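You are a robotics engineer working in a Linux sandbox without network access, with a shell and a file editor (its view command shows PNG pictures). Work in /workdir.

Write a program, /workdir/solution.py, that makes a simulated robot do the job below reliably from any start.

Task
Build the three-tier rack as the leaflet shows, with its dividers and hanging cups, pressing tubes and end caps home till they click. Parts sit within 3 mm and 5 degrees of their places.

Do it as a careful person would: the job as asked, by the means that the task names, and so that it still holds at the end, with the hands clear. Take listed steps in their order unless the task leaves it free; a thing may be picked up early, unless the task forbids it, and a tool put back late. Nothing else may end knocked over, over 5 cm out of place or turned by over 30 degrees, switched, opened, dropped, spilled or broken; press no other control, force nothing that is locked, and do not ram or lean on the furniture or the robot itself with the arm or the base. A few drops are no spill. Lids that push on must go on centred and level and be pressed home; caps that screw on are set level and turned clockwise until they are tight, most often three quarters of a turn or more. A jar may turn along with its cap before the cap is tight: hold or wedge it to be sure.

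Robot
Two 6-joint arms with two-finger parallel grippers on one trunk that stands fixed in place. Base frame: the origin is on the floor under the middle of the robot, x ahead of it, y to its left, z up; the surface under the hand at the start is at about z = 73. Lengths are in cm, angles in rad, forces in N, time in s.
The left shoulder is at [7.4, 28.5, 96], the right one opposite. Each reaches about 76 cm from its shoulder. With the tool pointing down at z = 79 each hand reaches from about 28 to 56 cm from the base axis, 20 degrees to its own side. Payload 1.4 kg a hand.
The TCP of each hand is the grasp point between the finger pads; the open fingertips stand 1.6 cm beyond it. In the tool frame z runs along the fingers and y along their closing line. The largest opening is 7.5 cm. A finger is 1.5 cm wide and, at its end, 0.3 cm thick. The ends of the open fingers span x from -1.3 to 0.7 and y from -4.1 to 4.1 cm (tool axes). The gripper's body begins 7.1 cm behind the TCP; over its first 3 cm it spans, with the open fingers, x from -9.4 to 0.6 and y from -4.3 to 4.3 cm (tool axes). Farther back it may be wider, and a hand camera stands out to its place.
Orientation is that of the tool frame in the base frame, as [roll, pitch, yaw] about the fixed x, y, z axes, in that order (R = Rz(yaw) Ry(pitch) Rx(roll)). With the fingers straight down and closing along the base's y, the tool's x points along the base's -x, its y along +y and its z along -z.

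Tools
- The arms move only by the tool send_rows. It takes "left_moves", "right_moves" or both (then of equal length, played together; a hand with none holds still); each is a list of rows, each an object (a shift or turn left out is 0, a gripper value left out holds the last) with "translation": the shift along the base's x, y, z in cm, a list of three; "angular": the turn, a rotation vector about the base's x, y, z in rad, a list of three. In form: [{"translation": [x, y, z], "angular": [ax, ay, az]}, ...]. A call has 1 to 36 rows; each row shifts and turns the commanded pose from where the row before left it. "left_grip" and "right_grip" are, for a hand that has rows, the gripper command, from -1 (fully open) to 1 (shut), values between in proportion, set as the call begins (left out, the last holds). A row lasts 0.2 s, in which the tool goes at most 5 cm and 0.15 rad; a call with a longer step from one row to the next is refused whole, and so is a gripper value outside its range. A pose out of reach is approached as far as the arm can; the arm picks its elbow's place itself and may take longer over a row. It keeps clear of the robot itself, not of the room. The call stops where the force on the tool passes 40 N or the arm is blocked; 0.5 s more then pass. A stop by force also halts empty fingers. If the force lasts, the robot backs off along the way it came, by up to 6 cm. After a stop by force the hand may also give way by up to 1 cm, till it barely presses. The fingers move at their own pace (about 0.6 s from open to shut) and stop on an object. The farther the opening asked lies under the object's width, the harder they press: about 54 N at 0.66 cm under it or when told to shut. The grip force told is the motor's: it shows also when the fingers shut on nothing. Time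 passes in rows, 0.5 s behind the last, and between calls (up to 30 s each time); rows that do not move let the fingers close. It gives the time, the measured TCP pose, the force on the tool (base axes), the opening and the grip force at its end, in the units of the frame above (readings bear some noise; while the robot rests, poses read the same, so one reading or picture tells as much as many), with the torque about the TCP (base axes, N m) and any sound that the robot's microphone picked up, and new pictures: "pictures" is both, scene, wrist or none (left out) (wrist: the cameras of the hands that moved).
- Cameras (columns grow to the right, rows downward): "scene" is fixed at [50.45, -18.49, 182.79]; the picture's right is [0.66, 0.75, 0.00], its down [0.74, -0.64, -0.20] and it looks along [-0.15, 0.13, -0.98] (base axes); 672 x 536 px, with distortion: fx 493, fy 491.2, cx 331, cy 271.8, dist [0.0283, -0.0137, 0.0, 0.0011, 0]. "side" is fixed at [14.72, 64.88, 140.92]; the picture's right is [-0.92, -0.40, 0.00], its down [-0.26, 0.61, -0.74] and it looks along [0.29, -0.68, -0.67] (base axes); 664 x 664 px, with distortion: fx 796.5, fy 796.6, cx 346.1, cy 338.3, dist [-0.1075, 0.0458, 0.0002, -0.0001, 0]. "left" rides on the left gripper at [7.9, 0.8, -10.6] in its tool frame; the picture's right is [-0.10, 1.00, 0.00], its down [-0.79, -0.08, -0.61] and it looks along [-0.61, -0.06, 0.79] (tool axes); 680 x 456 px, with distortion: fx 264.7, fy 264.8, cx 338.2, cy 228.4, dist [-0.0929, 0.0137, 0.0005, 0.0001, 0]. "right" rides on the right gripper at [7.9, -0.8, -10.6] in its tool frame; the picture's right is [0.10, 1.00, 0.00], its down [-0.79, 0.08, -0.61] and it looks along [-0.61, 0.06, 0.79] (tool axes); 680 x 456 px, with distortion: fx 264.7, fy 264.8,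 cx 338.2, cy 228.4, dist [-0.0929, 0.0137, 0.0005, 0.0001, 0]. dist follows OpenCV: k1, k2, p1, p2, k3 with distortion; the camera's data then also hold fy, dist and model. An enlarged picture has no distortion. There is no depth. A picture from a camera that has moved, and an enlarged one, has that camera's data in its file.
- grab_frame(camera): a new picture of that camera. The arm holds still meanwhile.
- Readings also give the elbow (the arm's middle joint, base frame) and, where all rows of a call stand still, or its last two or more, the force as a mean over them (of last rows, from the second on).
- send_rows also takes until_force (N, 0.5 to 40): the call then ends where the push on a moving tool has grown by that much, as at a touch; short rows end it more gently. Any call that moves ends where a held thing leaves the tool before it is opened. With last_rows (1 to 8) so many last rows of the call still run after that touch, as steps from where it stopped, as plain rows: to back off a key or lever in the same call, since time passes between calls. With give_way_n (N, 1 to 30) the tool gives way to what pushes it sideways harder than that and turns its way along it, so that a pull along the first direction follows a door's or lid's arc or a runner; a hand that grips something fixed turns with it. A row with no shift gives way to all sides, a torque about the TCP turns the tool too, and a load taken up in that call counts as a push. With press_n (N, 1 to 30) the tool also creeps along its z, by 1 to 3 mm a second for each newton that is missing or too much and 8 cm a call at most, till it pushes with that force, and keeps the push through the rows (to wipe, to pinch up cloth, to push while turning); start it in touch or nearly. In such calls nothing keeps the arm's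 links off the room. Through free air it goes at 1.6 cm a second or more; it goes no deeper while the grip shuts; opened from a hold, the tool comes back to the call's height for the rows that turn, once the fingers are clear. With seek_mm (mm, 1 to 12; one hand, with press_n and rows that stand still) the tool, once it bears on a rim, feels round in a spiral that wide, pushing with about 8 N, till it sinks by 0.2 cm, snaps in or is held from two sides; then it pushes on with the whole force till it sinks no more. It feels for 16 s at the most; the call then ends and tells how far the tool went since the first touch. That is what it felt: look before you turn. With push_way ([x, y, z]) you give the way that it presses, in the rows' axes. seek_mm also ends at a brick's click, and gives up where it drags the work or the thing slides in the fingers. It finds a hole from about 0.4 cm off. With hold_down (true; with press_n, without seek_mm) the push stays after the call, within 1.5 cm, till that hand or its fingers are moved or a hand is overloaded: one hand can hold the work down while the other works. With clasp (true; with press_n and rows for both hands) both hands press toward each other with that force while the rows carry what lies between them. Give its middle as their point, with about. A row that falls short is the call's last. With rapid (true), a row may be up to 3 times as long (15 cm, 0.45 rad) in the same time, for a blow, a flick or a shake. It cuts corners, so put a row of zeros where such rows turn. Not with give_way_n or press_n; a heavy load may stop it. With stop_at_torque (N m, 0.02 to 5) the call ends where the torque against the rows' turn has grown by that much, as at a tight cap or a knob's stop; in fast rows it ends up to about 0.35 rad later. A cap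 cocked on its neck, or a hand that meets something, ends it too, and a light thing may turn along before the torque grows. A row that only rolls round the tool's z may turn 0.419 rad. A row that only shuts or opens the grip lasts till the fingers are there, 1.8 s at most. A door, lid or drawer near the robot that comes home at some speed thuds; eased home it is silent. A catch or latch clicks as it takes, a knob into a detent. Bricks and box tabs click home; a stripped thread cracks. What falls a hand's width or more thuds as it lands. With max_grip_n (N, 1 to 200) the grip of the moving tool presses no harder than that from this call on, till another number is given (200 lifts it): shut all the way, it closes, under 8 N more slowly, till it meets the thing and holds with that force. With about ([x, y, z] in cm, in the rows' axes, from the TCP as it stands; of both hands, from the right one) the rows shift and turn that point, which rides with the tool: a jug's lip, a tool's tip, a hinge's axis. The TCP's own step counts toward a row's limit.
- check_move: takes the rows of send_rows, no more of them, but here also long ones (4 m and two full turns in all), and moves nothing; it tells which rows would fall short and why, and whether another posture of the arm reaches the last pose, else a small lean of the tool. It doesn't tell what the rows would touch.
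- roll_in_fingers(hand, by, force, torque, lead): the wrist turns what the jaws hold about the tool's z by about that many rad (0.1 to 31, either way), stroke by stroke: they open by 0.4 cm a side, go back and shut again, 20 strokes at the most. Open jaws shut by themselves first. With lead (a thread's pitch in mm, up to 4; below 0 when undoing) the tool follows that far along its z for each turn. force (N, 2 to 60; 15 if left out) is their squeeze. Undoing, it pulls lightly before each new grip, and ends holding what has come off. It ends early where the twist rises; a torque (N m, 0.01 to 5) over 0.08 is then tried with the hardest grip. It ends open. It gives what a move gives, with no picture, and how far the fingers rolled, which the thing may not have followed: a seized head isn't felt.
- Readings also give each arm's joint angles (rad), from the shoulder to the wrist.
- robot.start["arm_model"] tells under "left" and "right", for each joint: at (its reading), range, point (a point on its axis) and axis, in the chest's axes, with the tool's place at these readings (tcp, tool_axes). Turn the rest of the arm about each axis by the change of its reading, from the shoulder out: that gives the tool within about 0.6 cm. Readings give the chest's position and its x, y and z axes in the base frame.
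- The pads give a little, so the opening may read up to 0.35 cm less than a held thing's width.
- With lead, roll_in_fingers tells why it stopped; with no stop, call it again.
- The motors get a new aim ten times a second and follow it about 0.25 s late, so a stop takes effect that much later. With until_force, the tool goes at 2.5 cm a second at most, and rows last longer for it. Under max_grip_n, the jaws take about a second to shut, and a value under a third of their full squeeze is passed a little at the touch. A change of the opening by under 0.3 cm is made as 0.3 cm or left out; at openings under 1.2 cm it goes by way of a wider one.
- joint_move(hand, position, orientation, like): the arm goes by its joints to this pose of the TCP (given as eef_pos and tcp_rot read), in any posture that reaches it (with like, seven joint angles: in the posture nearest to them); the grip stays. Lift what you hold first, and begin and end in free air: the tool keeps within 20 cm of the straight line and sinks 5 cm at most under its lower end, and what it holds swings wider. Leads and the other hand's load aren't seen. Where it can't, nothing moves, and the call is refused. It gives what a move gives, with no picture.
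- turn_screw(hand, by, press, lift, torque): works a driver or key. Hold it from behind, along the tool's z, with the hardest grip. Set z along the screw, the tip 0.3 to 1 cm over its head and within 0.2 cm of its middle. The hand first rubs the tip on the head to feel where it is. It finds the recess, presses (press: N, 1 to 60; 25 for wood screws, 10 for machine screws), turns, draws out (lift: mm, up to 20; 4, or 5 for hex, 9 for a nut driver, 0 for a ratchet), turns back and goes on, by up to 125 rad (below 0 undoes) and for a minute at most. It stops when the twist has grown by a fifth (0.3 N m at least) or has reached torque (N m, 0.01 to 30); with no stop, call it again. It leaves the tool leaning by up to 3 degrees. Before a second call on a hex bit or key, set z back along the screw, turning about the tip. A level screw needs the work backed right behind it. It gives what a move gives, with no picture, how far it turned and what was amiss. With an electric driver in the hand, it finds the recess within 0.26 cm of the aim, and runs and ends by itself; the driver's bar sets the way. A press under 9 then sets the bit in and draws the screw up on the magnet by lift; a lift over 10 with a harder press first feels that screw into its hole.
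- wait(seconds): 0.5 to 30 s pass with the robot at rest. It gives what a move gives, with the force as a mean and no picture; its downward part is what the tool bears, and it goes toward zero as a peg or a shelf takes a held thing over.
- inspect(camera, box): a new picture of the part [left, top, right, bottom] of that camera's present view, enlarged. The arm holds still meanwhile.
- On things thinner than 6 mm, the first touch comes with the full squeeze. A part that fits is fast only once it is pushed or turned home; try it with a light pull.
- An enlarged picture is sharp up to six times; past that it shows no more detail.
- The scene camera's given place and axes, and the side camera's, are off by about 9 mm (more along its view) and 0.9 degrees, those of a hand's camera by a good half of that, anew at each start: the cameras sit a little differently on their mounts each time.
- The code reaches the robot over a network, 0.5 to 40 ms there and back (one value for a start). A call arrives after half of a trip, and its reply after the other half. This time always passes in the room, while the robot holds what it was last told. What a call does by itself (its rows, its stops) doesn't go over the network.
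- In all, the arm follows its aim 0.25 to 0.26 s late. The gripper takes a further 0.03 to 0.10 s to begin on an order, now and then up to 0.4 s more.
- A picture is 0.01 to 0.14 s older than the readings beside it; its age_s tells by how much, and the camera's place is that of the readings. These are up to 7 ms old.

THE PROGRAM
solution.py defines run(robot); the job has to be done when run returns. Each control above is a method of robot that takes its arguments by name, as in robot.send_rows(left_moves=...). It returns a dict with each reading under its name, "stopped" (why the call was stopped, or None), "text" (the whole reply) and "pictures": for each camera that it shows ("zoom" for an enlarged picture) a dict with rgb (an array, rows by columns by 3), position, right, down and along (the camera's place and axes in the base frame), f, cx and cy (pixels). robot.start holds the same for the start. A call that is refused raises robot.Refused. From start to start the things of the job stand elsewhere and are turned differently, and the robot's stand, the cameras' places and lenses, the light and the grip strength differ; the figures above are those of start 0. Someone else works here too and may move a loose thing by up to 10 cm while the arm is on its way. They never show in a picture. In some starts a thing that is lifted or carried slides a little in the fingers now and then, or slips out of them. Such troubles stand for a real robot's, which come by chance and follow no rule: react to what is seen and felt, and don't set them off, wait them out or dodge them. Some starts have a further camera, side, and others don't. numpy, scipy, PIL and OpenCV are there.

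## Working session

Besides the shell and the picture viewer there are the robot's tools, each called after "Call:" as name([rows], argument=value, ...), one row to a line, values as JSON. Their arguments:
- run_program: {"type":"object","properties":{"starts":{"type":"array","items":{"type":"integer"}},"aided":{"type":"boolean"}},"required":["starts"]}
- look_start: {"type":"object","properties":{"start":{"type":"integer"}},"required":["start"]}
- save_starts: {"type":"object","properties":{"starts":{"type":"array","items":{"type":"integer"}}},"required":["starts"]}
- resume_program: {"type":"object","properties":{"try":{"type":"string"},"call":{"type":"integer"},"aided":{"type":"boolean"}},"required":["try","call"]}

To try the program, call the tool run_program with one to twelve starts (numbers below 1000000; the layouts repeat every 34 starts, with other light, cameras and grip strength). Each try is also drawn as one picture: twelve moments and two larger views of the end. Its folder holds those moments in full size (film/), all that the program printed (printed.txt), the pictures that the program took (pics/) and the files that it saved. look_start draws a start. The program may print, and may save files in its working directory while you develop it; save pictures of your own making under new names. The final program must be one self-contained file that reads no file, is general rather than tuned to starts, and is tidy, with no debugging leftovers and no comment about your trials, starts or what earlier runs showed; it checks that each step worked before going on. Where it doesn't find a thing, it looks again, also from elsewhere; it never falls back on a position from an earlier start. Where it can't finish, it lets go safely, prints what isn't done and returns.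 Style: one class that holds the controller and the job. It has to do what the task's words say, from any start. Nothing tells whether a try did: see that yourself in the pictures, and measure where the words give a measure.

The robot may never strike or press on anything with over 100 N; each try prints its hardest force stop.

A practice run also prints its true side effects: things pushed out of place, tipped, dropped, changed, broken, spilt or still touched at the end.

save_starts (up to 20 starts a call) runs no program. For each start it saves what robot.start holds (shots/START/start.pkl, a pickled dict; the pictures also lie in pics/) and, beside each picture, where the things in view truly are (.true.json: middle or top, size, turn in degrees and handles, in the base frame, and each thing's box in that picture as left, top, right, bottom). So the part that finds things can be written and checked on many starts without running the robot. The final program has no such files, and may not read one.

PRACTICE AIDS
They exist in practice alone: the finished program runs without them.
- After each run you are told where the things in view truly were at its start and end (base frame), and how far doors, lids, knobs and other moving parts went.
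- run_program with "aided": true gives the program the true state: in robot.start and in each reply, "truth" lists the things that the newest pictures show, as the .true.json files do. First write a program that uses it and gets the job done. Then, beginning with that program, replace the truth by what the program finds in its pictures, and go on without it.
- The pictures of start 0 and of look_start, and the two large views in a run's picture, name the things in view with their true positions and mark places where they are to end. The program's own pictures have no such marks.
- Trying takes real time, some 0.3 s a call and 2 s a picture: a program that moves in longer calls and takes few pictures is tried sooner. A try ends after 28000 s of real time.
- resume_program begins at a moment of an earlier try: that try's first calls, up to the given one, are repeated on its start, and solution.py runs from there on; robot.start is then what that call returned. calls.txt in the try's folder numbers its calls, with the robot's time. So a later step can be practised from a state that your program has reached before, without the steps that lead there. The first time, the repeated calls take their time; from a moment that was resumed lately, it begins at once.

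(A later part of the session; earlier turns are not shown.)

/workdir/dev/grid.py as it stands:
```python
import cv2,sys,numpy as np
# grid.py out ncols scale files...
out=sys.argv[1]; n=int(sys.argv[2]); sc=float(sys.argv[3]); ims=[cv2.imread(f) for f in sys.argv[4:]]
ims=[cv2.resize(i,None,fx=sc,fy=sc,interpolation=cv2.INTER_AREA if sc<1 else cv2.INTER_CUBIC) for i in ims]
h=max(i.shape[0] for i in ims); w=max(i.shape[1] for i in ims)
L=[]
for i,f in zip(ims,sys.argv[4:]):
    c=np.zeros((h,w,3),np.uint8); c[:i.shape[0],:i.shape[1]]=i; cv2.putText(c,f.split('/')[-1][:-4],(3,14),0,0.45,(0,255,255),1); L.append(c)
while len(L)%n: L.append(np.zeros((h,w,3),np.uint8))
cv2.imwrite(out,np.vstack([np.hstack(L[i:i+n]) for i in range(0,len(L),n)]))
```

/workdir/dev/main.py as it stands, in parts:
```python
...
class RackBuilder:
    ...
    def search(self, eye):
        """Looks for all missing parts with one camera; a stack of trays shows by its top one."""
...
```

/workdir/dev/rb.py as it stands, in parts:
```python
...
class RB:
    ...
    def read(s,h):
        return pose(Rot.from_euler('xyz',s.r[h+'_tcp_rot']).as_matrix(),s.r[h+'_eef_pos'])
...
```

```bash
cd /workdir && awk '$1>=272 && $1<=340' runs/023_start68/log.txt | grep -v "fitW" | grep -v "fit .* n [0-9]* q 0.[0-4]" | cut -c1-135 | grep -v "  fit " ; awk '$1>=383 && $1<=402' runs/023_start68/log.txt | grep -v "  fit"| cut -c1-135
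```

```text
 272   338   glide left miss [-0.172  0.084  0.355] F [ 4. -0.  1.] dq [  3.  16. -11.   1.   5.   3.]
 274   340   glide left miss [-0.033  0.033 -0.198] F [-4.  0.  1.] dq [  4.  16. -17.   9.   3.   4.]
 275   341   grip left 0 -> 1.46 54.5
 276   343   glide left miss [-0.295  0.162 -0.415] F [ 0.  1. -0.] dq [  4.   2. -19.  10.   2.   1.]
 277   343 INSERT white tube left [29.994  7.191 85.07 ] z [-0.138 -0.149 -0.979] strain 0.0
 279   350   grip right 7.5 -> 7.5 0.1
 284   354   glide left miss [-0.113  0.176  0.213] F [-0. -0.  0.] dq [ 6. 10. -4. -6.  8.  0.]
 287   355   glide left miss [ 0.06   0.069 -0.032] F [-0.  0. -0.] dq [  3.  14. -11.  -0.   8.  -3.]
 288   356   glide left miss [ 0.06   0.069 -0.032] F [1. 1. 0.] dq [  5.  14. -10.  -1.   8.  -1.]
 289   357   glide left miss [-0.023  0.112 -0.153] F [-1.  1. -1.] dq [ 5.  9. -9. -3.  4. -1.]
 290   358   glide left miss [-0.065 -0.034 -0.147] F [-0.  1. -0.] dq [  3.  11. -11.  -3.   4.  -1.]
 291   359   glide left miss [ 0.095 -0.234  0.814] F [ 2. -1.  8.] dq [  2.  21.  17. -35.   5.  -5.]
 292   361   push 3.0 at [ 0.035 -0.118  0.047] z 86.819 F [ 0. -2.  2.] {}
 293   362   push 5.5 at [ 0.024 -0.059 -0.058] z 86.761 F [ 1. -0.  5.] {}
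 294   363   push 0.0 at [-0.168  0.189  0.015] z 86.776 F [ 1. -1. -1.] {}
 294   363 AGAIN white tube [-0.023 -0.18 ]
 295   364   glide left miss [-0.198  0.3   -0.227] F [-0.  0. -1.] dq [  1.   4. -14.   4.  -3.  -2.]
 298   366   glide left miss [-0.169  0.184  0.19 ] F [-0. -1.  0.] dq [  0.  14. -10.  -2.   0.   1.]
 301   367   glide left miss [-0.209  0.009 -0.19 ] F [-3.  3. -1.] dq [ -5.  12. -16.   2.  -1.  -5.]
 304   368   glide left miss [ 0.311  0.022 -0.009] F [-1.  0. -1.] dq [ -3.   7.  -9.   0.   0. -10.]
 305   369   glide left miss [ 0.205  0.131 -0.066] F [ 1. -1. -1.] dq [ 3.  3. -7. -3.  0. -4.]
 306   370   glide left miss [ 0.067 -0.06  -0.069] F [-0. -1.  0.] dq [ 1.  2. -5. -2.  0. -2.]
 307   372   glide left miss [ 0.078 -0.057  0.812] F [ 0. -1.  6.] dq [  2.  20.   8. -28.   0.  -4.]
 308   373   push 3.0 at [ 0.078 -0.019  0.014] z 86.808 F [ 1. -1.  3.] {}
 309   374   push 5.5 at [ 0.029 -0.063 -0.04 ] z 86.767 F [ 1. -0.  4.] {}
 310   375   push 0.0 at [-0.175  0.197  0.107] z 86.874 F [ 1. -1.  0.] {}
 310   375 AGAIN white tube [ 0.001 -0.312]
 311   376   glide left miss [-0.214  0.316 -0.206] F [ 0. -0. -0.] dq [  2.   3. -13.   0.   0.   0.]
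 314   378   glide left miss [-0.113  0.201  0.285] F [0. 0. 0.] dq [ 2. 15. -8. -3. -1. -3.]
 317   379   glide left miss [ 0.187 -0.167 -0.155] F [-2.  2.  0.] dq [  0.  15. -14.   2.  -1.  -6.]
 318   380   glide left miss [ 0.188 -0.069 -0.204] F [ 1. -0. -0.] dq [ 3.  8. -7. -1. -1. -5.]
 319   381   glide left miss [-0.001 -0.017 -0.321] F [ 1. -1.  0.] dq [ 2.  4. -7. -3. -1. -3.]
 320   383   glide left miss [-0.075 -0.022  0.801] F [ 1. -1.  8.] dq [  1.  26.  12. -39.  -1.  -9.]
 321   384   push 3.0 at [ 0.003 -0.122 -0.005] z 86.78 F [ 1. -1.  4.] {}
 322   385   push 5.5 at [-0.056 -0.108 -0.012] z 86.769 F [-2.  1.  4.] {}
 323   386   push 0.0 at [-0.196  0.205  0.002] z 86.77 F [ 1. -0.  0.] {}
 323   386 AGAIN white tube [-0.097 -0.522]
 324   388   glide left miss [-0.273  0.272 -0.257] F [ 0. -0. -1.] dq [ -1.   3. -14.   3.  -1.  -5.]
 327   389   glide left miss [-0.245  0.154  0.238] F [0. 0. 0.] dq [-1. 15. -9. -3.  3. -5.]
 330   390   glide left miss [-0.133  0.114 -0.146] F [-1.  1. -0.] dq [ -0.  16. -17.  -1.   5.  -7.]
 333   392   glide left miss [ 0.658 -0.32  -0.074] F [-3.  3. -1.] dq [  0.   9. -10.  -3.   5.  -0.]
 334   393   glide left miss [ 0.276 -0.074 -0.168] F [ 1. -0. -0.] dq [ 3.  0. -2. -7.  5.  5.]
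 335   394   glide left miss [ 0.096  0.017 -0.221] F [ 0. -0.  0.] dq [ 5. -1. -3. -7.  5.  7.]
 336   395   glide left miss [ 0.107 -0.071  0.83 ] F [ 2. -2.  7.] dq [  3.  21.  13. -34.   5.   0.]
 337   396   push 3.0 at [ 0.182 -0.071 -0.051] z 86.758 F [-1.  1.  1.] {}
 338   398   push 5.5 at [ 0.218 -0.104  0.015] z 86.773 F [-0.  1.  4.] {}
 339   399   push 0.0 at [-0.029  0.245  0.058] z 86.831 F [ 1.  0. -0.] {}
 339   399 AGAIN white tube [-0.09  -0.692]
 340   400   glide left miss [-0.181  0.299 -0.188] F [ 0.  0. -1.] dq [ 2.  1. -9. -2. -1. -2.]
 383   436   push 0.0 at [ 0.008  0.162 -0.007] z 86.749 F [ 1. -1. -1.] {}
 383   436 AGAIN white tube [-0.037 -0.338]
 384   437   glide left miss [-0.172  0.282 -0.114] F [ 0.  0. -2.] dq [  4.   5. -11.  -1.   4.   4.]
 387   438   glide left miss [-0.034  0.196  0.409] F [ 0. -0. -0.] dq [ 5. 17. -5. -6.  3.  3.]
 390   440   glide left miss [-0.084  0.169 -0.262] F [-1.  1. -0.] dq [  5.  16. -15.  -6.   4.   3.]
 391   441   glide left miss [ 0.156 -0.122 -0.2  ] F [-1.  0.  1.] dq [  5.  15. -10.  -6.   4.   2.]
 392   442   glide left miss [ 0.157 -0.074 -0.209] F [ 0. -0.  0.] dq [ 7. 12. -7. -5.  4.  3.]
 393   442   glide left miss [ 0.157 -0.074 -0.209] F [ 1. -2. -0.] dq [ 8.  9. -3. -7.  4.  4.]
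 394   443   glide left miss [ 0.038  0.    -0.302] F [ 1. -0.  0.] dq [ 8.  6. -3. -8.  4.  4.]
 395   445   glide left miss [-0.09   0.15  -0.014] F [0. 1. 1.] dq [  7.  16.  -4. -18.   1.   3.]
 396   446   push 3.0 at [-0.037  0.231 -0.359] z 85.59 F [ 1. -1. -0.] {}
 397   447   push 5.5 at [-0.063  0.212 -0.161] z 85.429 F [ 1. -2.  3.] {}
 398   448   push 8.0 at [-0.058  0.208 -0.084] z 85.344 F [ 0. -0.  8.] {}
 399   450   TEXT heard: snap
 399   450   push 10.5 at [-0.023  0.22  -0.098] z 85.267 F [-0. -1.  8.] {'heard': 'snap'}
 400   451   push 2.0 at [-0.043  0.195 -0.008] z 85.356 F [-0. -0.  0.] {}
 401   452   grip left 3.6 -> 3.56 0.1
 402   454   glide left miss [-0.149  0.259 -0.101] F [-0.  1. -1.] dq [ 2.  3. -8. -3. -2.  1.]
 402   454 PICK green tray left [30.639 20.985 76.51 ] z [-0.108 -0.322 -0.941] strain 0.0 cost 0.606 w 0.25 to [33.753 -1.901 87.13  -
```

```bash
cd /workdir && ls runs/023_start68/ov | awk -F. '$1>=277 && $1<=300' | tr '\n' ' '; awk '$1>=280 && $1<=286' runs/023_start68/log.txt | cut -c1-125; python3 dev/grid.py /tmp/g.png 2 1.0 runs/023_start68/ov/0277.jpg runs/023_start68/ov/0285.jpg runs/023_start68/ov/0286.jpg runs/023_start68/ov/0389.jpg
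```

```text
0277.jpg 0282.jpg 0283.jpg 0285.jpg 0286.jpg 0296.jpg 0297.jpg 0299.jpg 0300.jpg  282   352    fit left cream tray n 625 q 0.91 s 1.2 blur 3.4 [-0.014  0.251 -0.103  0.004 -0.001 -0.004]
 282   352    fit left white tube n 224 q 0.87 s 1.0 blur 1.9 [ 0.038  0.017 -0.035 -0.004  0.     0.   ]
 282   352    fit left white tube n 224 q 0.67 s 0.3 blur 1.4 [-0.05  -0.003  0.04  -0.001  0.    -0.   ]
 282   352    fit left white tube n 230 q 0.80 s 0.7 blur 2.3 [-0.001  0.003 -0.002 -0.003 -0.002 -0.   ]
 282   352    fit left white tube n 216 q 0.78 s 2.3 blur 2.8 [ 0.243  0.003 -0.466  0.001 -0.012 -0.   ]
 282   352    fitW left white tube n 216 q 0.77 s 0.9 blur 7.5 [ 0.156  0.032 -0.348  0.003 -0.023 -0.   ]
 283   352    fit right cream tray n 381 q 0.81 s 1.9 blur 3.8 [ 0.03   0.32   0.12   0.006 -0.002  0.002]
 283   352    fit right white tube n 155 q 0.89 s 0.3 blur 6.1 [ 0.047  0.051  0.057 -0.    -0.     0.   ]
 283   352    fit right white tube n 203 q 0.94 s 0.4 blur 3.9 [0.029 0.153 0.071 0.    0.    0.   ]
 283   352    fit right white tube n 167 q 0.83 s 0.4 blur 1.5 [ 0.074  0.048  0.043 -0.     0.     0.   ]
 283   352    fit right white tube n 155 q 0.85 s 0.9 blur 2.6 [ 0.169  0.226 -0.047 -0.001 -0.006  0.   ]
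 284   354   glide left miss [-0.113  0.176  0.213] F [-0. -0.  0.] dq [ 6. 10. -4. -6.  8.  0.]
 285   354    fit left cream tray n 597 q 0.91 s 0.5 blur 1.4 [-0.022  0.031 -0.056  0.    -0.001 -0.   ]
 285   354    fit left white tube n 224 q 0.84 s 0.2 blur 2.0 [ 0.001  0.003  0.001 -0.     0.     0.   ]
 285   354    fit left white tube n 224 q 0.69 s 0.2 blur 1.5 [-0.085 -0.     0.055 -0.    -0.    -0.   ]
 285   354    fit left white tube n 230 q 0.85 s 0.4 blur 2.3 [-0.017  0.004  0.031 -0.    -0.001 -0.   ]
 285   354    fit left white tube n 213 q 0.76 s 1.0 blur 2.2 [ 0.078  0.009 -0.109  0.001 -0.001  0.   ]
 285   354    fitW left white tube n 225 q 0.53 s 1.3 blur 7.1 [-1.311  0.027  0.049  0.001  0.111  0.001]
 286   354    fit right cream tray n 386 q 0.87 s 0.6 blur 1.5 [ 0.029  0.046 -0.02   0.001 -0.    -0.   ]
 286   354    fit right white tube n 155 q 0.90 s 0.2 blur 6.1 [ 0.036  0.042  0.048 -0.    -0.     0.   ]
 286   354    fit right white tube n 203 q 0.94 s 0.3 blur 3.9 [ 0.018  0.142  0.063  0.     0.    -0.   ]
 286   354    fit right white tube n 167 q 0.84 s 0.5 blur 1.6 [0.073 0.044 0.041 0.    0.    0.   ]
 286   354    fit right white tube n 153 q 0.88 s 0.4 blur 1.7 [ 0.078  0.279  0.061 -0.    -0.001  0.   ]
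```

View /tmp/g.png

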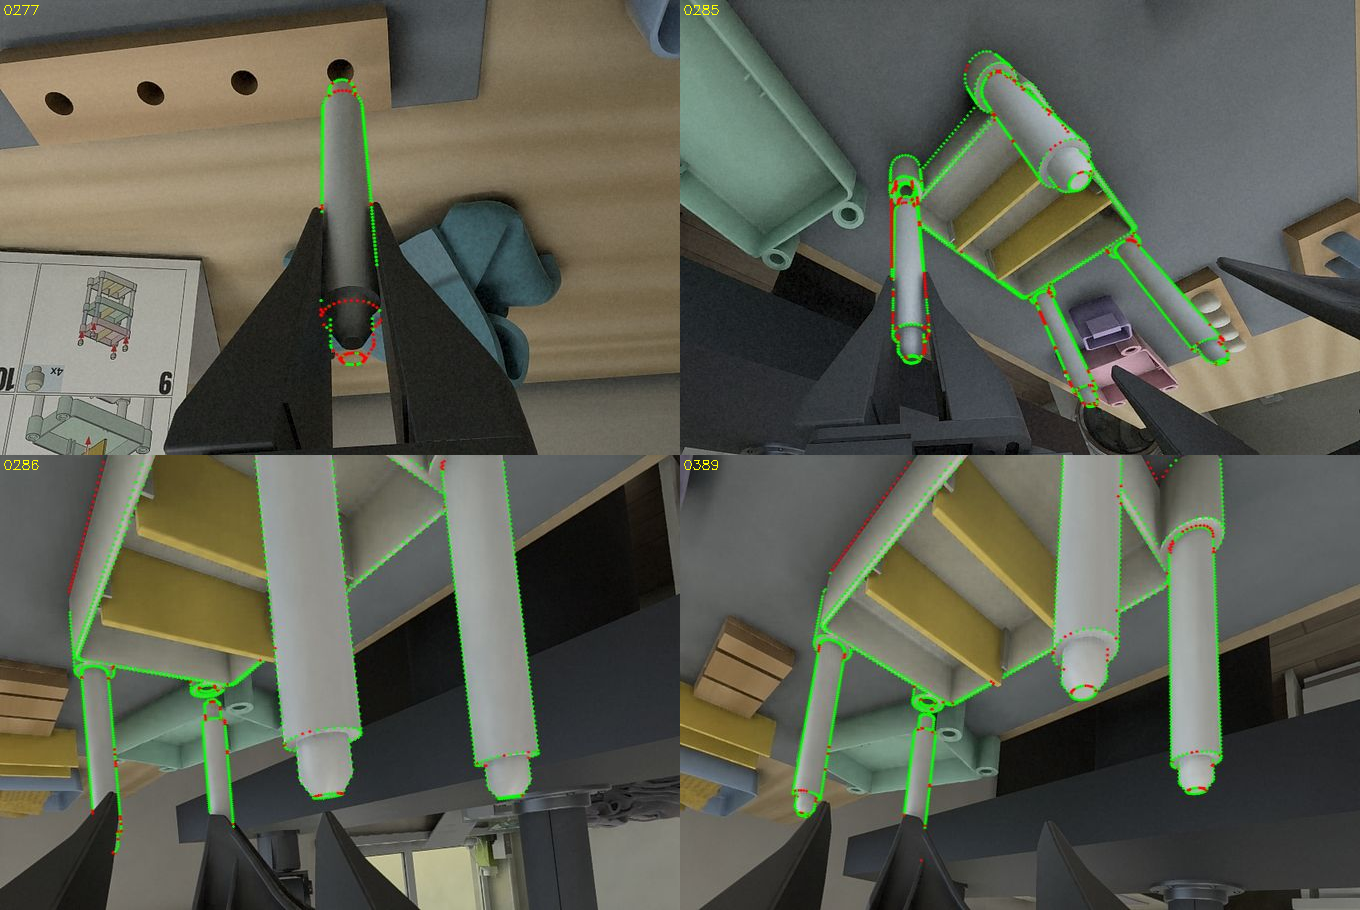

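```bash
cd /workdir && cat > dev/goes.py <<'E'
import sys,glob,re,collections,numpy as np
c=collections.Counter()
for d in sorted(sum((glob.glob(f'runs/{r}_*') for r in sys.argv[1:]),[])):
    L=open(d+'/log.txt').read().split('\n'); name=None; last=None; inpush=False
    for i,l in enumerate(L):
        w=l.split()
        if len(w)<3: continue
        if w[2]=='INSERT': name=w[3]; c[name,'n']+=1
        if w[2]=='AGAIN': c[name,'again']+=1
        if w[2]=='glide': last=[float(x) for x in re.search(r'miss \[(.*?)\]',l)[1].split()]
        if w[2]=='push' and w[3]=='3.0' and last[2]>0.6:
            j=i
            while L[j].split()[2] in('push','TEXT'): j+=1
            c[name,'blocked then '+('again' if 'AGAIN' in L[j] else 'ok')]+=1
for k in sorted(c): print(k,c[k],end='; ')
E
python3 dev/goes.py 021 023; echo; awk '$1>=664 && $1<=712' runs/023_start79/log.txt | grep -v "  fit"| cut -c1-135
```

```text
('blue', 'again') 1; ('blue', 'blocked then again') 1; ('blue', 'n') 96; ('cap', 'blocked then ok') 2; ('cap', 'n') 93; ('cup', 'again') 4; ('cup', 'n') 48; ('divider', 'again') 18; ('divider', 'blocked then ok') 1; ('divider', 'n') 97; ('green', 'blocked then ok') 1; ('green', 'n') 24; ('pink', 'n') 24; ('white', 'again') 16; ('white', 'blocked then again') 15; ('white', 'blocked then ok') 5; ('white', 'n') 98; 
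 669   965   glide right miss [-0.171  0.242 -0.185] F [-1.  1.  0.] dq [-9. -4. -4.  5. -1. -5.]
 672   966   glide right miss [-0.014 -0.111 -0.046] F [-1.  1.  1.] dq [-11.   3. -13.  10.  -6.  -4.]
 675   968   glide right miss [-0.06  -0.031 -0.079] F [-0. -1. -1.] dq [-11.   8. -21.  13.  -6.  -3.]
 676   970   glide right miss [-0.533 -0.109 -0.178] F [-1.  0. -0.] dq [-15.   9. -19.  -7.   8. -10.]
 677   972   glide right miss [-0.349 -0.004  1.124] F [-4. -0.  7.] dq [-15.  24.   9. -19.   0. -11.]
 677   972 AGAIN cup [-0.073 -0.067]
 678   973   glide right miss [-0.007  0.035  0.037] F [ 0. -2. -1.] dq [ -6.   8. -17.  13.   3.  -1.]
 681   975   glide right miss [-0.044  0.075  0.194] F [ 0.  0. -0.] dq [-8.  4. -6.  3.  3. -1.]
 684   976   glide right miss [-0.011 -0.109 -0.145] F [ 0. -0.  1.] dq [-8. -2. -4.  2.  5. -4.]
 685   977   glide right miss [-0.035 -0.03  -0.13 ] F [-1.  1.  0.] dq [-8.  1. -7.  5.  7. -2.]
 686   979   glide right miss [-0.431 -0.222 -0.329] F [-2. -0. -1.] dq [-16.   5. -15.  -7.   5. -14.]
 687   981   glide right miss [-0.372 -0.23   0.972] F [-3. -1.  8.] dq [-14.  23.  14. -28.   3. -19.]
 687   981 AGAIN cup [ 0.07  -0.171]
 688   982   glide right miss [ 0.07  -0.187 -0.219] F [ 0. -1. -1.] dq [ -5.   6. -17.  11.   3.  -4.]
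 691   984   glide right miss [ 0.051 -0.135 -0.027] F [ 1. -1.  1.] dq [-5.  3. -5.  2.  5. -7.]
 694   986   glide right miss [-0.046  0.345 -0.143] F [ 0. -1. -0.] dq [ -6.   4. -13.  11.   5.  -7.]
 695   986   glide right miss [ 0.018  0.189 -0.151] F [0. 1. 0.] dq [ -8.  -3.  -6.   8.   4. -11.]
 696   987   glide right miss [-0.013  0.052 -0.193] F [0. 2. 0.] dq [ -9.  -4.  -6.   7.   3. -12.]
 697   989   glide right miss [-0.412 -0.325 -0.262] F [-2. -1. -0.] dq [-13.   8. -16.  -6.   6. -13.]
 698   991   glide right miss [-0.426 -0.244  0.985] F [-3.  0.  6.] dq [-13.  25.  11. -24.   7. -17.]
 698   991 AGAIN cup [ 0.118 -0.352]
 699   993   glide right miss [ 0.136 -0.252 -0.216] F [0. 1. 1.] dq [  1.   6. -17.  14.   7.  -2.]
 702   994   glide right miss [ 0.042 -0.101  0.014] F [ 0. -0. -0.] dq [-4.  6. -9. 10.  6. -4.]
 705   996   glide right miss [-0.047  0.103 -0.228] F [ 0. -2. -1.] dq [ -7.   5. -16.  11.   0. -10.]
 706   998   glide right miss [-0.457  0.07  -0.243] F [-2. -1. -1.] dq [-12.   6. -13.  -4.  10. -11.]
 707  1000   glide right miss [-0.428 -0.019  0.419] F [-3.  0.  2.] dq [-11.  13.   5. -23.   7. -17.]
 708  1001   glide right miss [-0.224  0.017  0.065] F [-1. -1.  1.] dq [ -6.   7.  -3.  -8.   9. -10.]
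 711  1002   glide right miss [-0.189  0.139 -0.014] F [-1.  1.  2.] dq [-10.   3.  -5.   3.   8. -15.]
 712  1003   glide right miss [-0.134  0.087  0.008] F [-1.  1.  1.] dq [-10.   2.  -4.   5.   7. -14.]
```

```bash
cd /workdir && awk '$1>=110 && $1<=146' runs/023_start70/log.txt | grep -v "  fit"| cut -c1-125;  awk '$1>=536 && $1<=568' runs/023_start74/log.txt | grep -v "  fit"| cut -c1-125
```

```text
 113   143   glide left miss [-0.093  0.006  0.253] F [-1.  1.  0.] dq [ 1.  7. -1. -5.  6.  2.]
 116   146   glide left miss [ 0.006 -0.088  0.466] F [ 2. -3.  2.] dq [ -1.  15.   3. -15.   4.   1.]
 117   147   glide left miss [ 0.447 -0.112  0.421] F [-0. -1.  2.] dq [ 2. 10.  8. -3. -5.  8.]
 118   149   glide left miss [ 0.815 -0.328  1.598] F [-3.  2.  5.] dq [ -3.  36.   6.  -3. -27.  -0.]
 118   149 AGAIN divider [0.21 0.21]
 119   151   glide left miss [ 0.157 -0.024 -0.606] F [ 0. -1. -1.] dq [  3. -12.   7.  -2.   6.  -0.]
 122   152   glide left miss [-0.034  0.132 -0.589] F [ 0. -1. -0.] dq [-2. -9.  3. -3. -1. -2.]
 123   153   glide left miss [ 0.043  0.047 -0.48 ] F [0. 0. 0.] dq [-1. -6.  1. -1. -1. -1.]
 124   155   glide left miss [ 0.148 -0.076  0.099] F [-0.  0.  0.] dq [-1.  7.  1. -1. -1. -1.]
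 125   156   glide left miss [ 0.684 -0.091 -0.073] F [ 2. -2.  0.] dq [ 7. -2.  7. 13. -3.  1.]
 126   159   glide left miss [ 0.627 -0.311  1.107] F [-1.  1.  3.] dq [ -4.  28.   0.   6. -21.   2.]
 126   159 AGAIN divider [0.297 0.42 ]
 127   160   glide left miss [-0.052  0.189 -0.724] F [ 2. -1. -1.] dq [  2.  -5. -10.   7.   4.  -2.]
 130   162   glide left miss [ 0.043  0.005 -0.25 ] F [-0. -1.  1.] dq [ 2.  2. -3.  3. 11.  7.]
 133   163   glide left miss [-0.155  0.337 -0.452] F [ 0. -2. -1.] dq [ 0. -5. -8.  7.  6.  1.]
 134   164   glide left miss [-0.024  0.036 -0.14 ] F [-1.  1. -0.] dq [ 2.  2. -9.  8.  8.  3.]
 135   166   glide left miss [-0.012 -0.082  0.863] F [-1.  2.  2.] dq [  0.  18.   6. -20.   5.   3.]
 135   166 AGAIN divider [0.144 0.581]
 136   168   glide left miss [-0.217  0.111 -0.616] F [ 0. -1. -1.] dq [ 0. -9. -7.  2.  7.  1.]
 139   169   glide left miss [ 0.02  -0.169  0.035] F [ 3. -3. -0.] dq [ 0.  4. -6.  5.  1. -2.]
 140   170   glide left miss [-0.023 -0.048 -0.137] F [ 0. -0.  1.] dq [-1. -0. -6.  6. -0. -4.]
 141   172   glide left miss [ 0.017 -0.034  0.177] F [ 3. -4. -0.] dq [-1.  4.  1. -4. -2.  0.]
 142   173   glide left miss [ 0.188  0.021 -0.239] F [ 2. -3.  0.] dq [ 2. -7.  2.  4. -2. -0.]
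 143   175   glide left miss [ 0.035 -0.049  0.061] F [-2.  3.  0.] dq [ -5.   8. -13.  12. -16.  -5.]
 144   177   glide left miss [-0.112  0.02   0.041] F [-1. -0.  0.] dq [ -5.   4.  -6.  -2. -10.  -7.]
 145   178   push 3.0 at [-0.25   0.072 -0.244] z 77.625 F [-1.  1.  2.] {}
 146   180   push 0.0 at [-0.144  0.028  0.089] z 77.717 F [-1. -0.  2.] {}
 538   730   glide left miss [-0.046  0.043 -0.284] F [ 0. -1.  1.] dq [ -2.  -8.   2. -11.  -8. -15.]
 541   732   glide left miss [ 0.083 -0.254  1.076] F [ 0. -1.  5.] dq [ -4.  -6.  36. -24.  -6.  -6.]
 541   732 AGAIN divider [0.209 0.145]
 542   734   glide left miss [ 0.119 -0.172  0.297] F [-1.  2. -1.] dq [ -2. -11.  15. -11.  -6. -10.]
 545   736   glide left miss [ 0.115 -0.277  0.301] F [-1.  0.  0.] dq [ -3. -18.  25. -18.  -6. -12.]
 548   737   glide left miss [-0.061 -0.016 -0.325] F [ 0. -2.  0.] dq [ -4. -18.  13. -11.  -5. -10.]
 551   738   glide left miss [ 0.044 -0.022  0.081] F [-1. -0. -1.] dq [ -3. -17.  16. -10.  -1.  -4.]
 554   739   glide left miss [-0.125  0.34   0.066] F [-1.  2. -1.] dq [ -5. -14.  14. -12.  -2. -12.]
 555   740   glide left miss [-0.099  0.305  0.084] F [-0.  2. -1.] dq [-1. -4.  2. -5.  0. -8.]
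 556   741   glide left miss [-0.098  0.054  0.087] F [-0.  1. -1.] dq [-1. -1. -2. -1.  2. -9.]
 557   743   glide left miss [-0.052  0.002  1.117] F [-0.  0.  4.] dq [ -2.   7.  21. -11.  -2.  -2.]
 557   743 AGAIN divider [0.111 0.248]
 558   745   glide left miss [-0.037  0.002  0.198] F [-2.  2. -1.] dq [-1. -6.  7. -6.  0. -6.]
 561   746   glide left miss [0.082 0.031 0.087] F [-0.  0.  0.] dq [  3. -12.  13. -10.   1.  -8.]
 564   748   glide left miss [ 0.     0.032 -0.061] F [-0.  0. -1.] dq [  2. -15.  15. -11.   1.  -7.]
 565   750   glide left miss [ 0.011  0.037 -0.119] F [ 1. -1.  1.] dq [  2. -22.  23. -21.   1.  -6.]
 566   751   glide left miss [ 0.274 -0.061 -0.038] F [ 2.  1. -0.] dq [  4. -25.  24. -10.  -8.  -6.]
 567   753   glide left miss [ 0.145 -0.014  0.185] F [-0.  1. -0.] dq [ -3.  -7.   5.   6. -19.  -6.]
 568   755   glide left miss [0.02  0.054 0.164] F [-1.  0.  0.] dq [ -2. -14.  18. -14. -11.  -9.]
```

```bash
cd /workdir && for s in 70 79; do grep -B4 -A14 "cup is not where" runs/023_start$s/log.txt | cut -c1-130 | grep -v "fit scene" | head -12; done; grep -E "seated cup" runs/023_start*/log.txt | cut -c15-80; grep -B3 -A6 "no grasp" runs/023_start71/log.txt | cut -c1-150
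```

```text
 798  1056 PICK cup right [ 40.871 -37.994  77.194] z [ 0.299  0.562 -0.771] strain 0.0 cost 0.485 w 5.0 to [32.209 -1.21  97.246 
 798  1056   grip right 7.0 -> 7.02 0.2
 801  1060    fit right cup n 410 q 0.06 s 1.9 blur 6.7 [ 0.004  0.325  0.191  0.002  0.002 -0.003]
 801  1060    fitW right cup n 388 q 0.49 s 6.9 blur 20.9 [-1.708 -5.125 -0.471  0.001 -0.    -0.073]
 801  1060 TROUBLE the cup is not where it was
 807  1075 locate cup [ 37.22  -42.246  75.872] 0.875 0.76 [1.571 1.135 0.818 1.57 ]
 807  1075 PICK cup right [ 36.846 -42.716  77.181] z [ 0.305  0.567 -0.765] strain 0.057 cost 1.4 w 5.0 to [32.217 -1.205 97.255 
 807  1075   grip right 7.0 -> 7.02 0.0
 810  1082    fit right cup n 410 q 0.80 s 1.7 blur 6.5 [-0.167  0.217  0.073 -0.006  0.005 -0.005]
 810  1082    fitW right cup n 410 q 0.70 s 0.9 blur 20.8 [-0.16   0.641 -0.067  0.001  0.003 -0.009]
 811  1084   glide right miss [-0.049 -0.371  0.256] F [-0.  0.  1.] dq [  7.   2.  12. -14.  -6.   1.]
 812  1084    fit right cup n 409 q 0.72 s 0.6 blur 4.3 [ 0.051  0.025  0.002 -0.002  0.002 -0.003]
 723  1011 PICK cup left [23.484 12.678 77.093] z [-0.326 -0.378 -0.867] strain 0.0 cost 2.339 w 5.0 to [27.04   2.53  97.167 -0.0
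 724  1012   grip left 7.0 -> 7.0 0.0
 728  1022    fit left cup n 360 q 0.55 s 0.8 blur 9.3 [ 0.071  0.118 -0.17   0.001  0.001  0.002]
 728  1022    fitW left cup n 361 q 0.53 s 0.7 blur 31.9 [ 0.07   0.131 -0.17   0.002  0.001 -0.005]
 728  1022 TROUBLE the cup is not where it was
 734  1034 locate cup [22.225 12.551 75.742] 0.651 0.485 [1.134 0.934 0.931 1.136]
 734  1034 PICK cup left [23.365 12.743 77.08 ] z [-0.327 -0.38  -0.865] strain 0.0 cost 2.571 w 5.0 to [27.044  2.529 97.167 -0.0
 734  1034   grip left 7.0 -> 7.0 0.0
 737  1040    fit left cup n 361 q 0.58 s 1.2 blur 7.7 [-0.079  0.175 -0.128  0.006  0.002  0.003]
 737  1040    fitW left cup n 362 q 0.55 s 0.7 blur 31.5 [-0.074  0.159 -0.114  0.005  0.001 -0.008]
 738  1042   glide left miss [0.212 0.047 0.13 ] F [ 0. -0.  0.] dq [ 1.  8.  4. -5. -7. -5.]
 739  1042    fit left cup n 300 q 0.80 s 0.6 blur 5.7 [ 0.013  0.028  0.1    0.001 -0.001 -0.005]
68/log.txt: 822  1054 seated cup True [ 0.033 -0.031 -0.011] [-0.0
70/log.txt: 780  1026 seated cup True [-0.031  0.039  0.012] [ 0.0
70/log.txt: 837  1116 seated cup True [0.043 0.047 0.005] [0.015 0
71/log.txt: 732   991 seated cup True [ 0.099 -0.015  0.032] [-0.0
71/log.txt: 774  1048 seated cup True [ 0.048  0.015 -0.025] [-0.0
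72/log.txt: 696   980 seated cup True [0.074 0.017 0.017] [-0.014 
72/log.txt: 733  1036 seated cup True [-0.04   0.005 -0.031] [-0.0
73/log.txt: 785  1015 seated cup True [-0.07  -0.02   0.022] [ 0.0
73/log.txt: 811  1054 seated cup True [0.071 0.034 0.049] [ 0.006 
74/log.txt: 728   980 seated cup True [ 0.268  0.036 -0.014] [-0.0
74/log.txt: 732   990 seated cup True [0.228 0.073 0.001] [-0.002 
74/log.txt: 736   997 seated cup True [0.238 0.07  0.017] [-0.    
74/log.txt: 784  1035 seated cup True [0.265 0.032 0.004] [-0.006 
74/log.txt: 788  1039 seated cup True [0.245 0.044 0.01 ] [-0.007 
74/log.txt: 792  1041 seated cup True [0.247 0.043 0.018] [-0.009 
74/log.txt: 833  1088 seated cup True [0.088 0.01  0.008] [-0.013 
74/log.txt: 870  1152 seated cup True [-0.002  0.009  0.023] [-0.0
75/log.txt: 731   977 seated cup True [ 0.048 -0.043  0.014] [0.00
75/log.txt: 775  1035 seated cup True [ 0.129 -0.013  0.012] [ 0.0
77/log.txt: 706   950 seated cup True [ 0.007 -0.006  0.04 ] [-0.0
77/log.txt: 741  1000 seated cup True [0.051 0.025 0.015] [-0.008 
79/log.txt: 723  1011 seated cup True [ 0.136 -0.023 -0.022] [-0.0
79/log.txt: 776  1096 seated cup True [ 0.061  0.027 -0.023] [-0.0
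82/log.txt: 692   965 seated cup True [-0.003  0.013 -0.001] [ 0.0
82/log.txt: 732  1026 seated cup True [ 0.029  0.061 -0.013] [0.01
83/log.txt: 742  1008 seated cup True [0.063 0.011 0.003] [-0.012 
83/log.txt: 784  1063 seated cup True [-0.081  0.018  0.015] [-0.0
  73   100   grip right 2.25 -> 2.3 0.1
  74   102   glide right miss [-0.085 -0.042 -0.293] F [ 1.  0. -1.] dq [ 1. -3. -6.  5.  4.  3.]
  75   102    fit right cup n 429 q 0.83 s 1.4 blur 15.1 [ 0.111  0.244 -0.198 -0.009  0.001  0.011]
  75   102 TROUBLE no grasp takes the cap to its place
  75   102 PICK cap right [52.121 -9.431 75.623] z [ 0.231 -0.117 -0.966] strain 0.0 cost 4.771 w 2.1 to [50.01  -8.032 74.512  0.298  1.543  0.111]
  76   104   grip right 3.0 -> 3.0 0.0
  79   108    fit right cap n 112 q 0.81 s 2.2 blur 7.9 [ 0.046  0.346 -0.402  0.004  0.001  0.003]
  80   109   glide right miss [-0.028  0.164  0.288] F [-2. -1.  0.] dq [-5.  5.  0. -1. -7. -3.]
  81   109    fit right cap n 119 q 0.83 s 0.7 blur 4.5 [-0.035  0.068 -0.085  0.     0.    -0.   ]
  82   111   glide right miss [ 0.08  -0.058  0.005] F [-2. -1.  0.] dq [ -4.  15. -20.  17. -12.  -5.]
```

```bash
cd /workdir && awk '$1>=716 && $1<=736' runs/023_start74/log.txt | grep -v "fitW"| cut -c1-125; python3 dev/grid.py /tmp/g.png 3 0.7 $(ls runs/023_start74/ov/07{21,22,23,24,25,27,28,31,32}.jpg 2>/dev/null | tail -6) runs/023_start79/ov/0728.jpg runs/023_start79/ov/0737.jpg
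```

```text
 716   969    fit left pink tray n 318 q 0.84 s 1.6 blur 3.1 [ 0.111 -0.134  0.005  0.001 -0.    -0.   ]
 716   969    fit left cup n 263 q 0.83 s 0.6 blur 1.0 [-0.013  0.016 -0.073  0.005  0.    -0.   ]
 717   970   glide left miss [-0.105 -0.091  0.198] F [0. 1. 0.] dq [-2. -1. -6.  7.  4.  3.]
 718   971   glide left miss [-0.105 -0.091  0.198] F [-0.  0. -1.] dq [-2. -4. -3.  6.  4.  3.]
 719   972   glide left miss [-0.098 -0.084  0.077] F [-2. -1.  0.] dq [-3. -7. -4. 10.  4.  2.]
 720   973   glide left miss [-0.098 -0.084  0.077] F [ 0. -2.  0.] dq [-3. -9. -0.  9.  4.  2.]
 721   974   glide left miss [-0.088 -0.092  0.047] F [-0. -2. -1.] dq [ -3. -11.   0.  12.   4.   2.]
 722   975   glide left miss [-0.015 -0.035  0.074] F [-0. -2. -2.] dq [ -2. -12.   3.  12.   4.   1.]
 723   975    fit left pink tray n 317 q 0.82 s 1.1 blur 2.8 [ 0.087 -0.017  0.038 -0.     0.     0.001]
 723   975    fit left cup n 263 q 0.85 s 0.5 blur 1.0 [-0.011  0.009 -0.06   0.004  0.    -0.   ]
 724   976   glide left miss [-0.088 -0.134  0.037] F [ 0.  0. -1.] dq [-4. -6. -8. 17.  1.  2.]
 725   977   glide left miss [-0.023 -0.046 -0.016] F [-1. -2.  0.] dq [ -2. -11.  -4.  15.   1.   1.]
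 726   978   grip left 7.0 -> 7.03 0.1
 727   980   glide left miss [ 0.21  -0.028 -0.043] F [-0.  2. -2.] dq [ 5.  2. -5. 12.  3.  1.]
 728   980    fit left pink tray n 381 q 0.76 s 1.2 blur 3.5 [-0.099  0.042  0.023  0.001 -0.001 -0.004]
 728   980    fit left cup n 302 q 0.94 s 2.5 blur 3.7 [-0.281 -0.042 -0.288  0.01   0.    -0.003]
 728   980 seated cup True [ 0.268  0.036 -0.014] [-0.007 -0.    -0.001]
 732   990    fit left pink tray n 157 q 0.85 s 1.4 blur 4.6 [-0.071 -0.019  0.109 -0.001  0.004  0.005]
 732   990    fit left cup n 294 q 0.93 s 2.1 blur 1.4 [ 0.083 -0.124  0.027 -0.007  0.     0.   ]
 732   990 seated cup True [0.228 0.073 0.001] [-0.002  0.001 -0.001]
 735   997    fit left pink tray n 234 q 0.81 s 1.8 blur 2.2 [-0.154 -0.093  0.018 -0.002  0.001 -0.002]
 735   997    fit left cup n 292 q 0.92 s 0.8 blur 1.0 [-0.003  0.036 -0.002 -0.002 -0.001  0.   ]
 736   997    fit right pink tray n 476 q 0.74 s 1.0 blur 5.2 [-0.019 -0.175 -0.07   0.002 -0.002 -0.004]
 736   997    fit right cup n 436 q 0.78 s 2.1 blur 1.4 [ 0.145 -0.152  0.11   0.001 -0.004 -0.   ]
 736   997 seated cup True [0.238 0.07  0.017] [-0.     0.003 -0.001]
```

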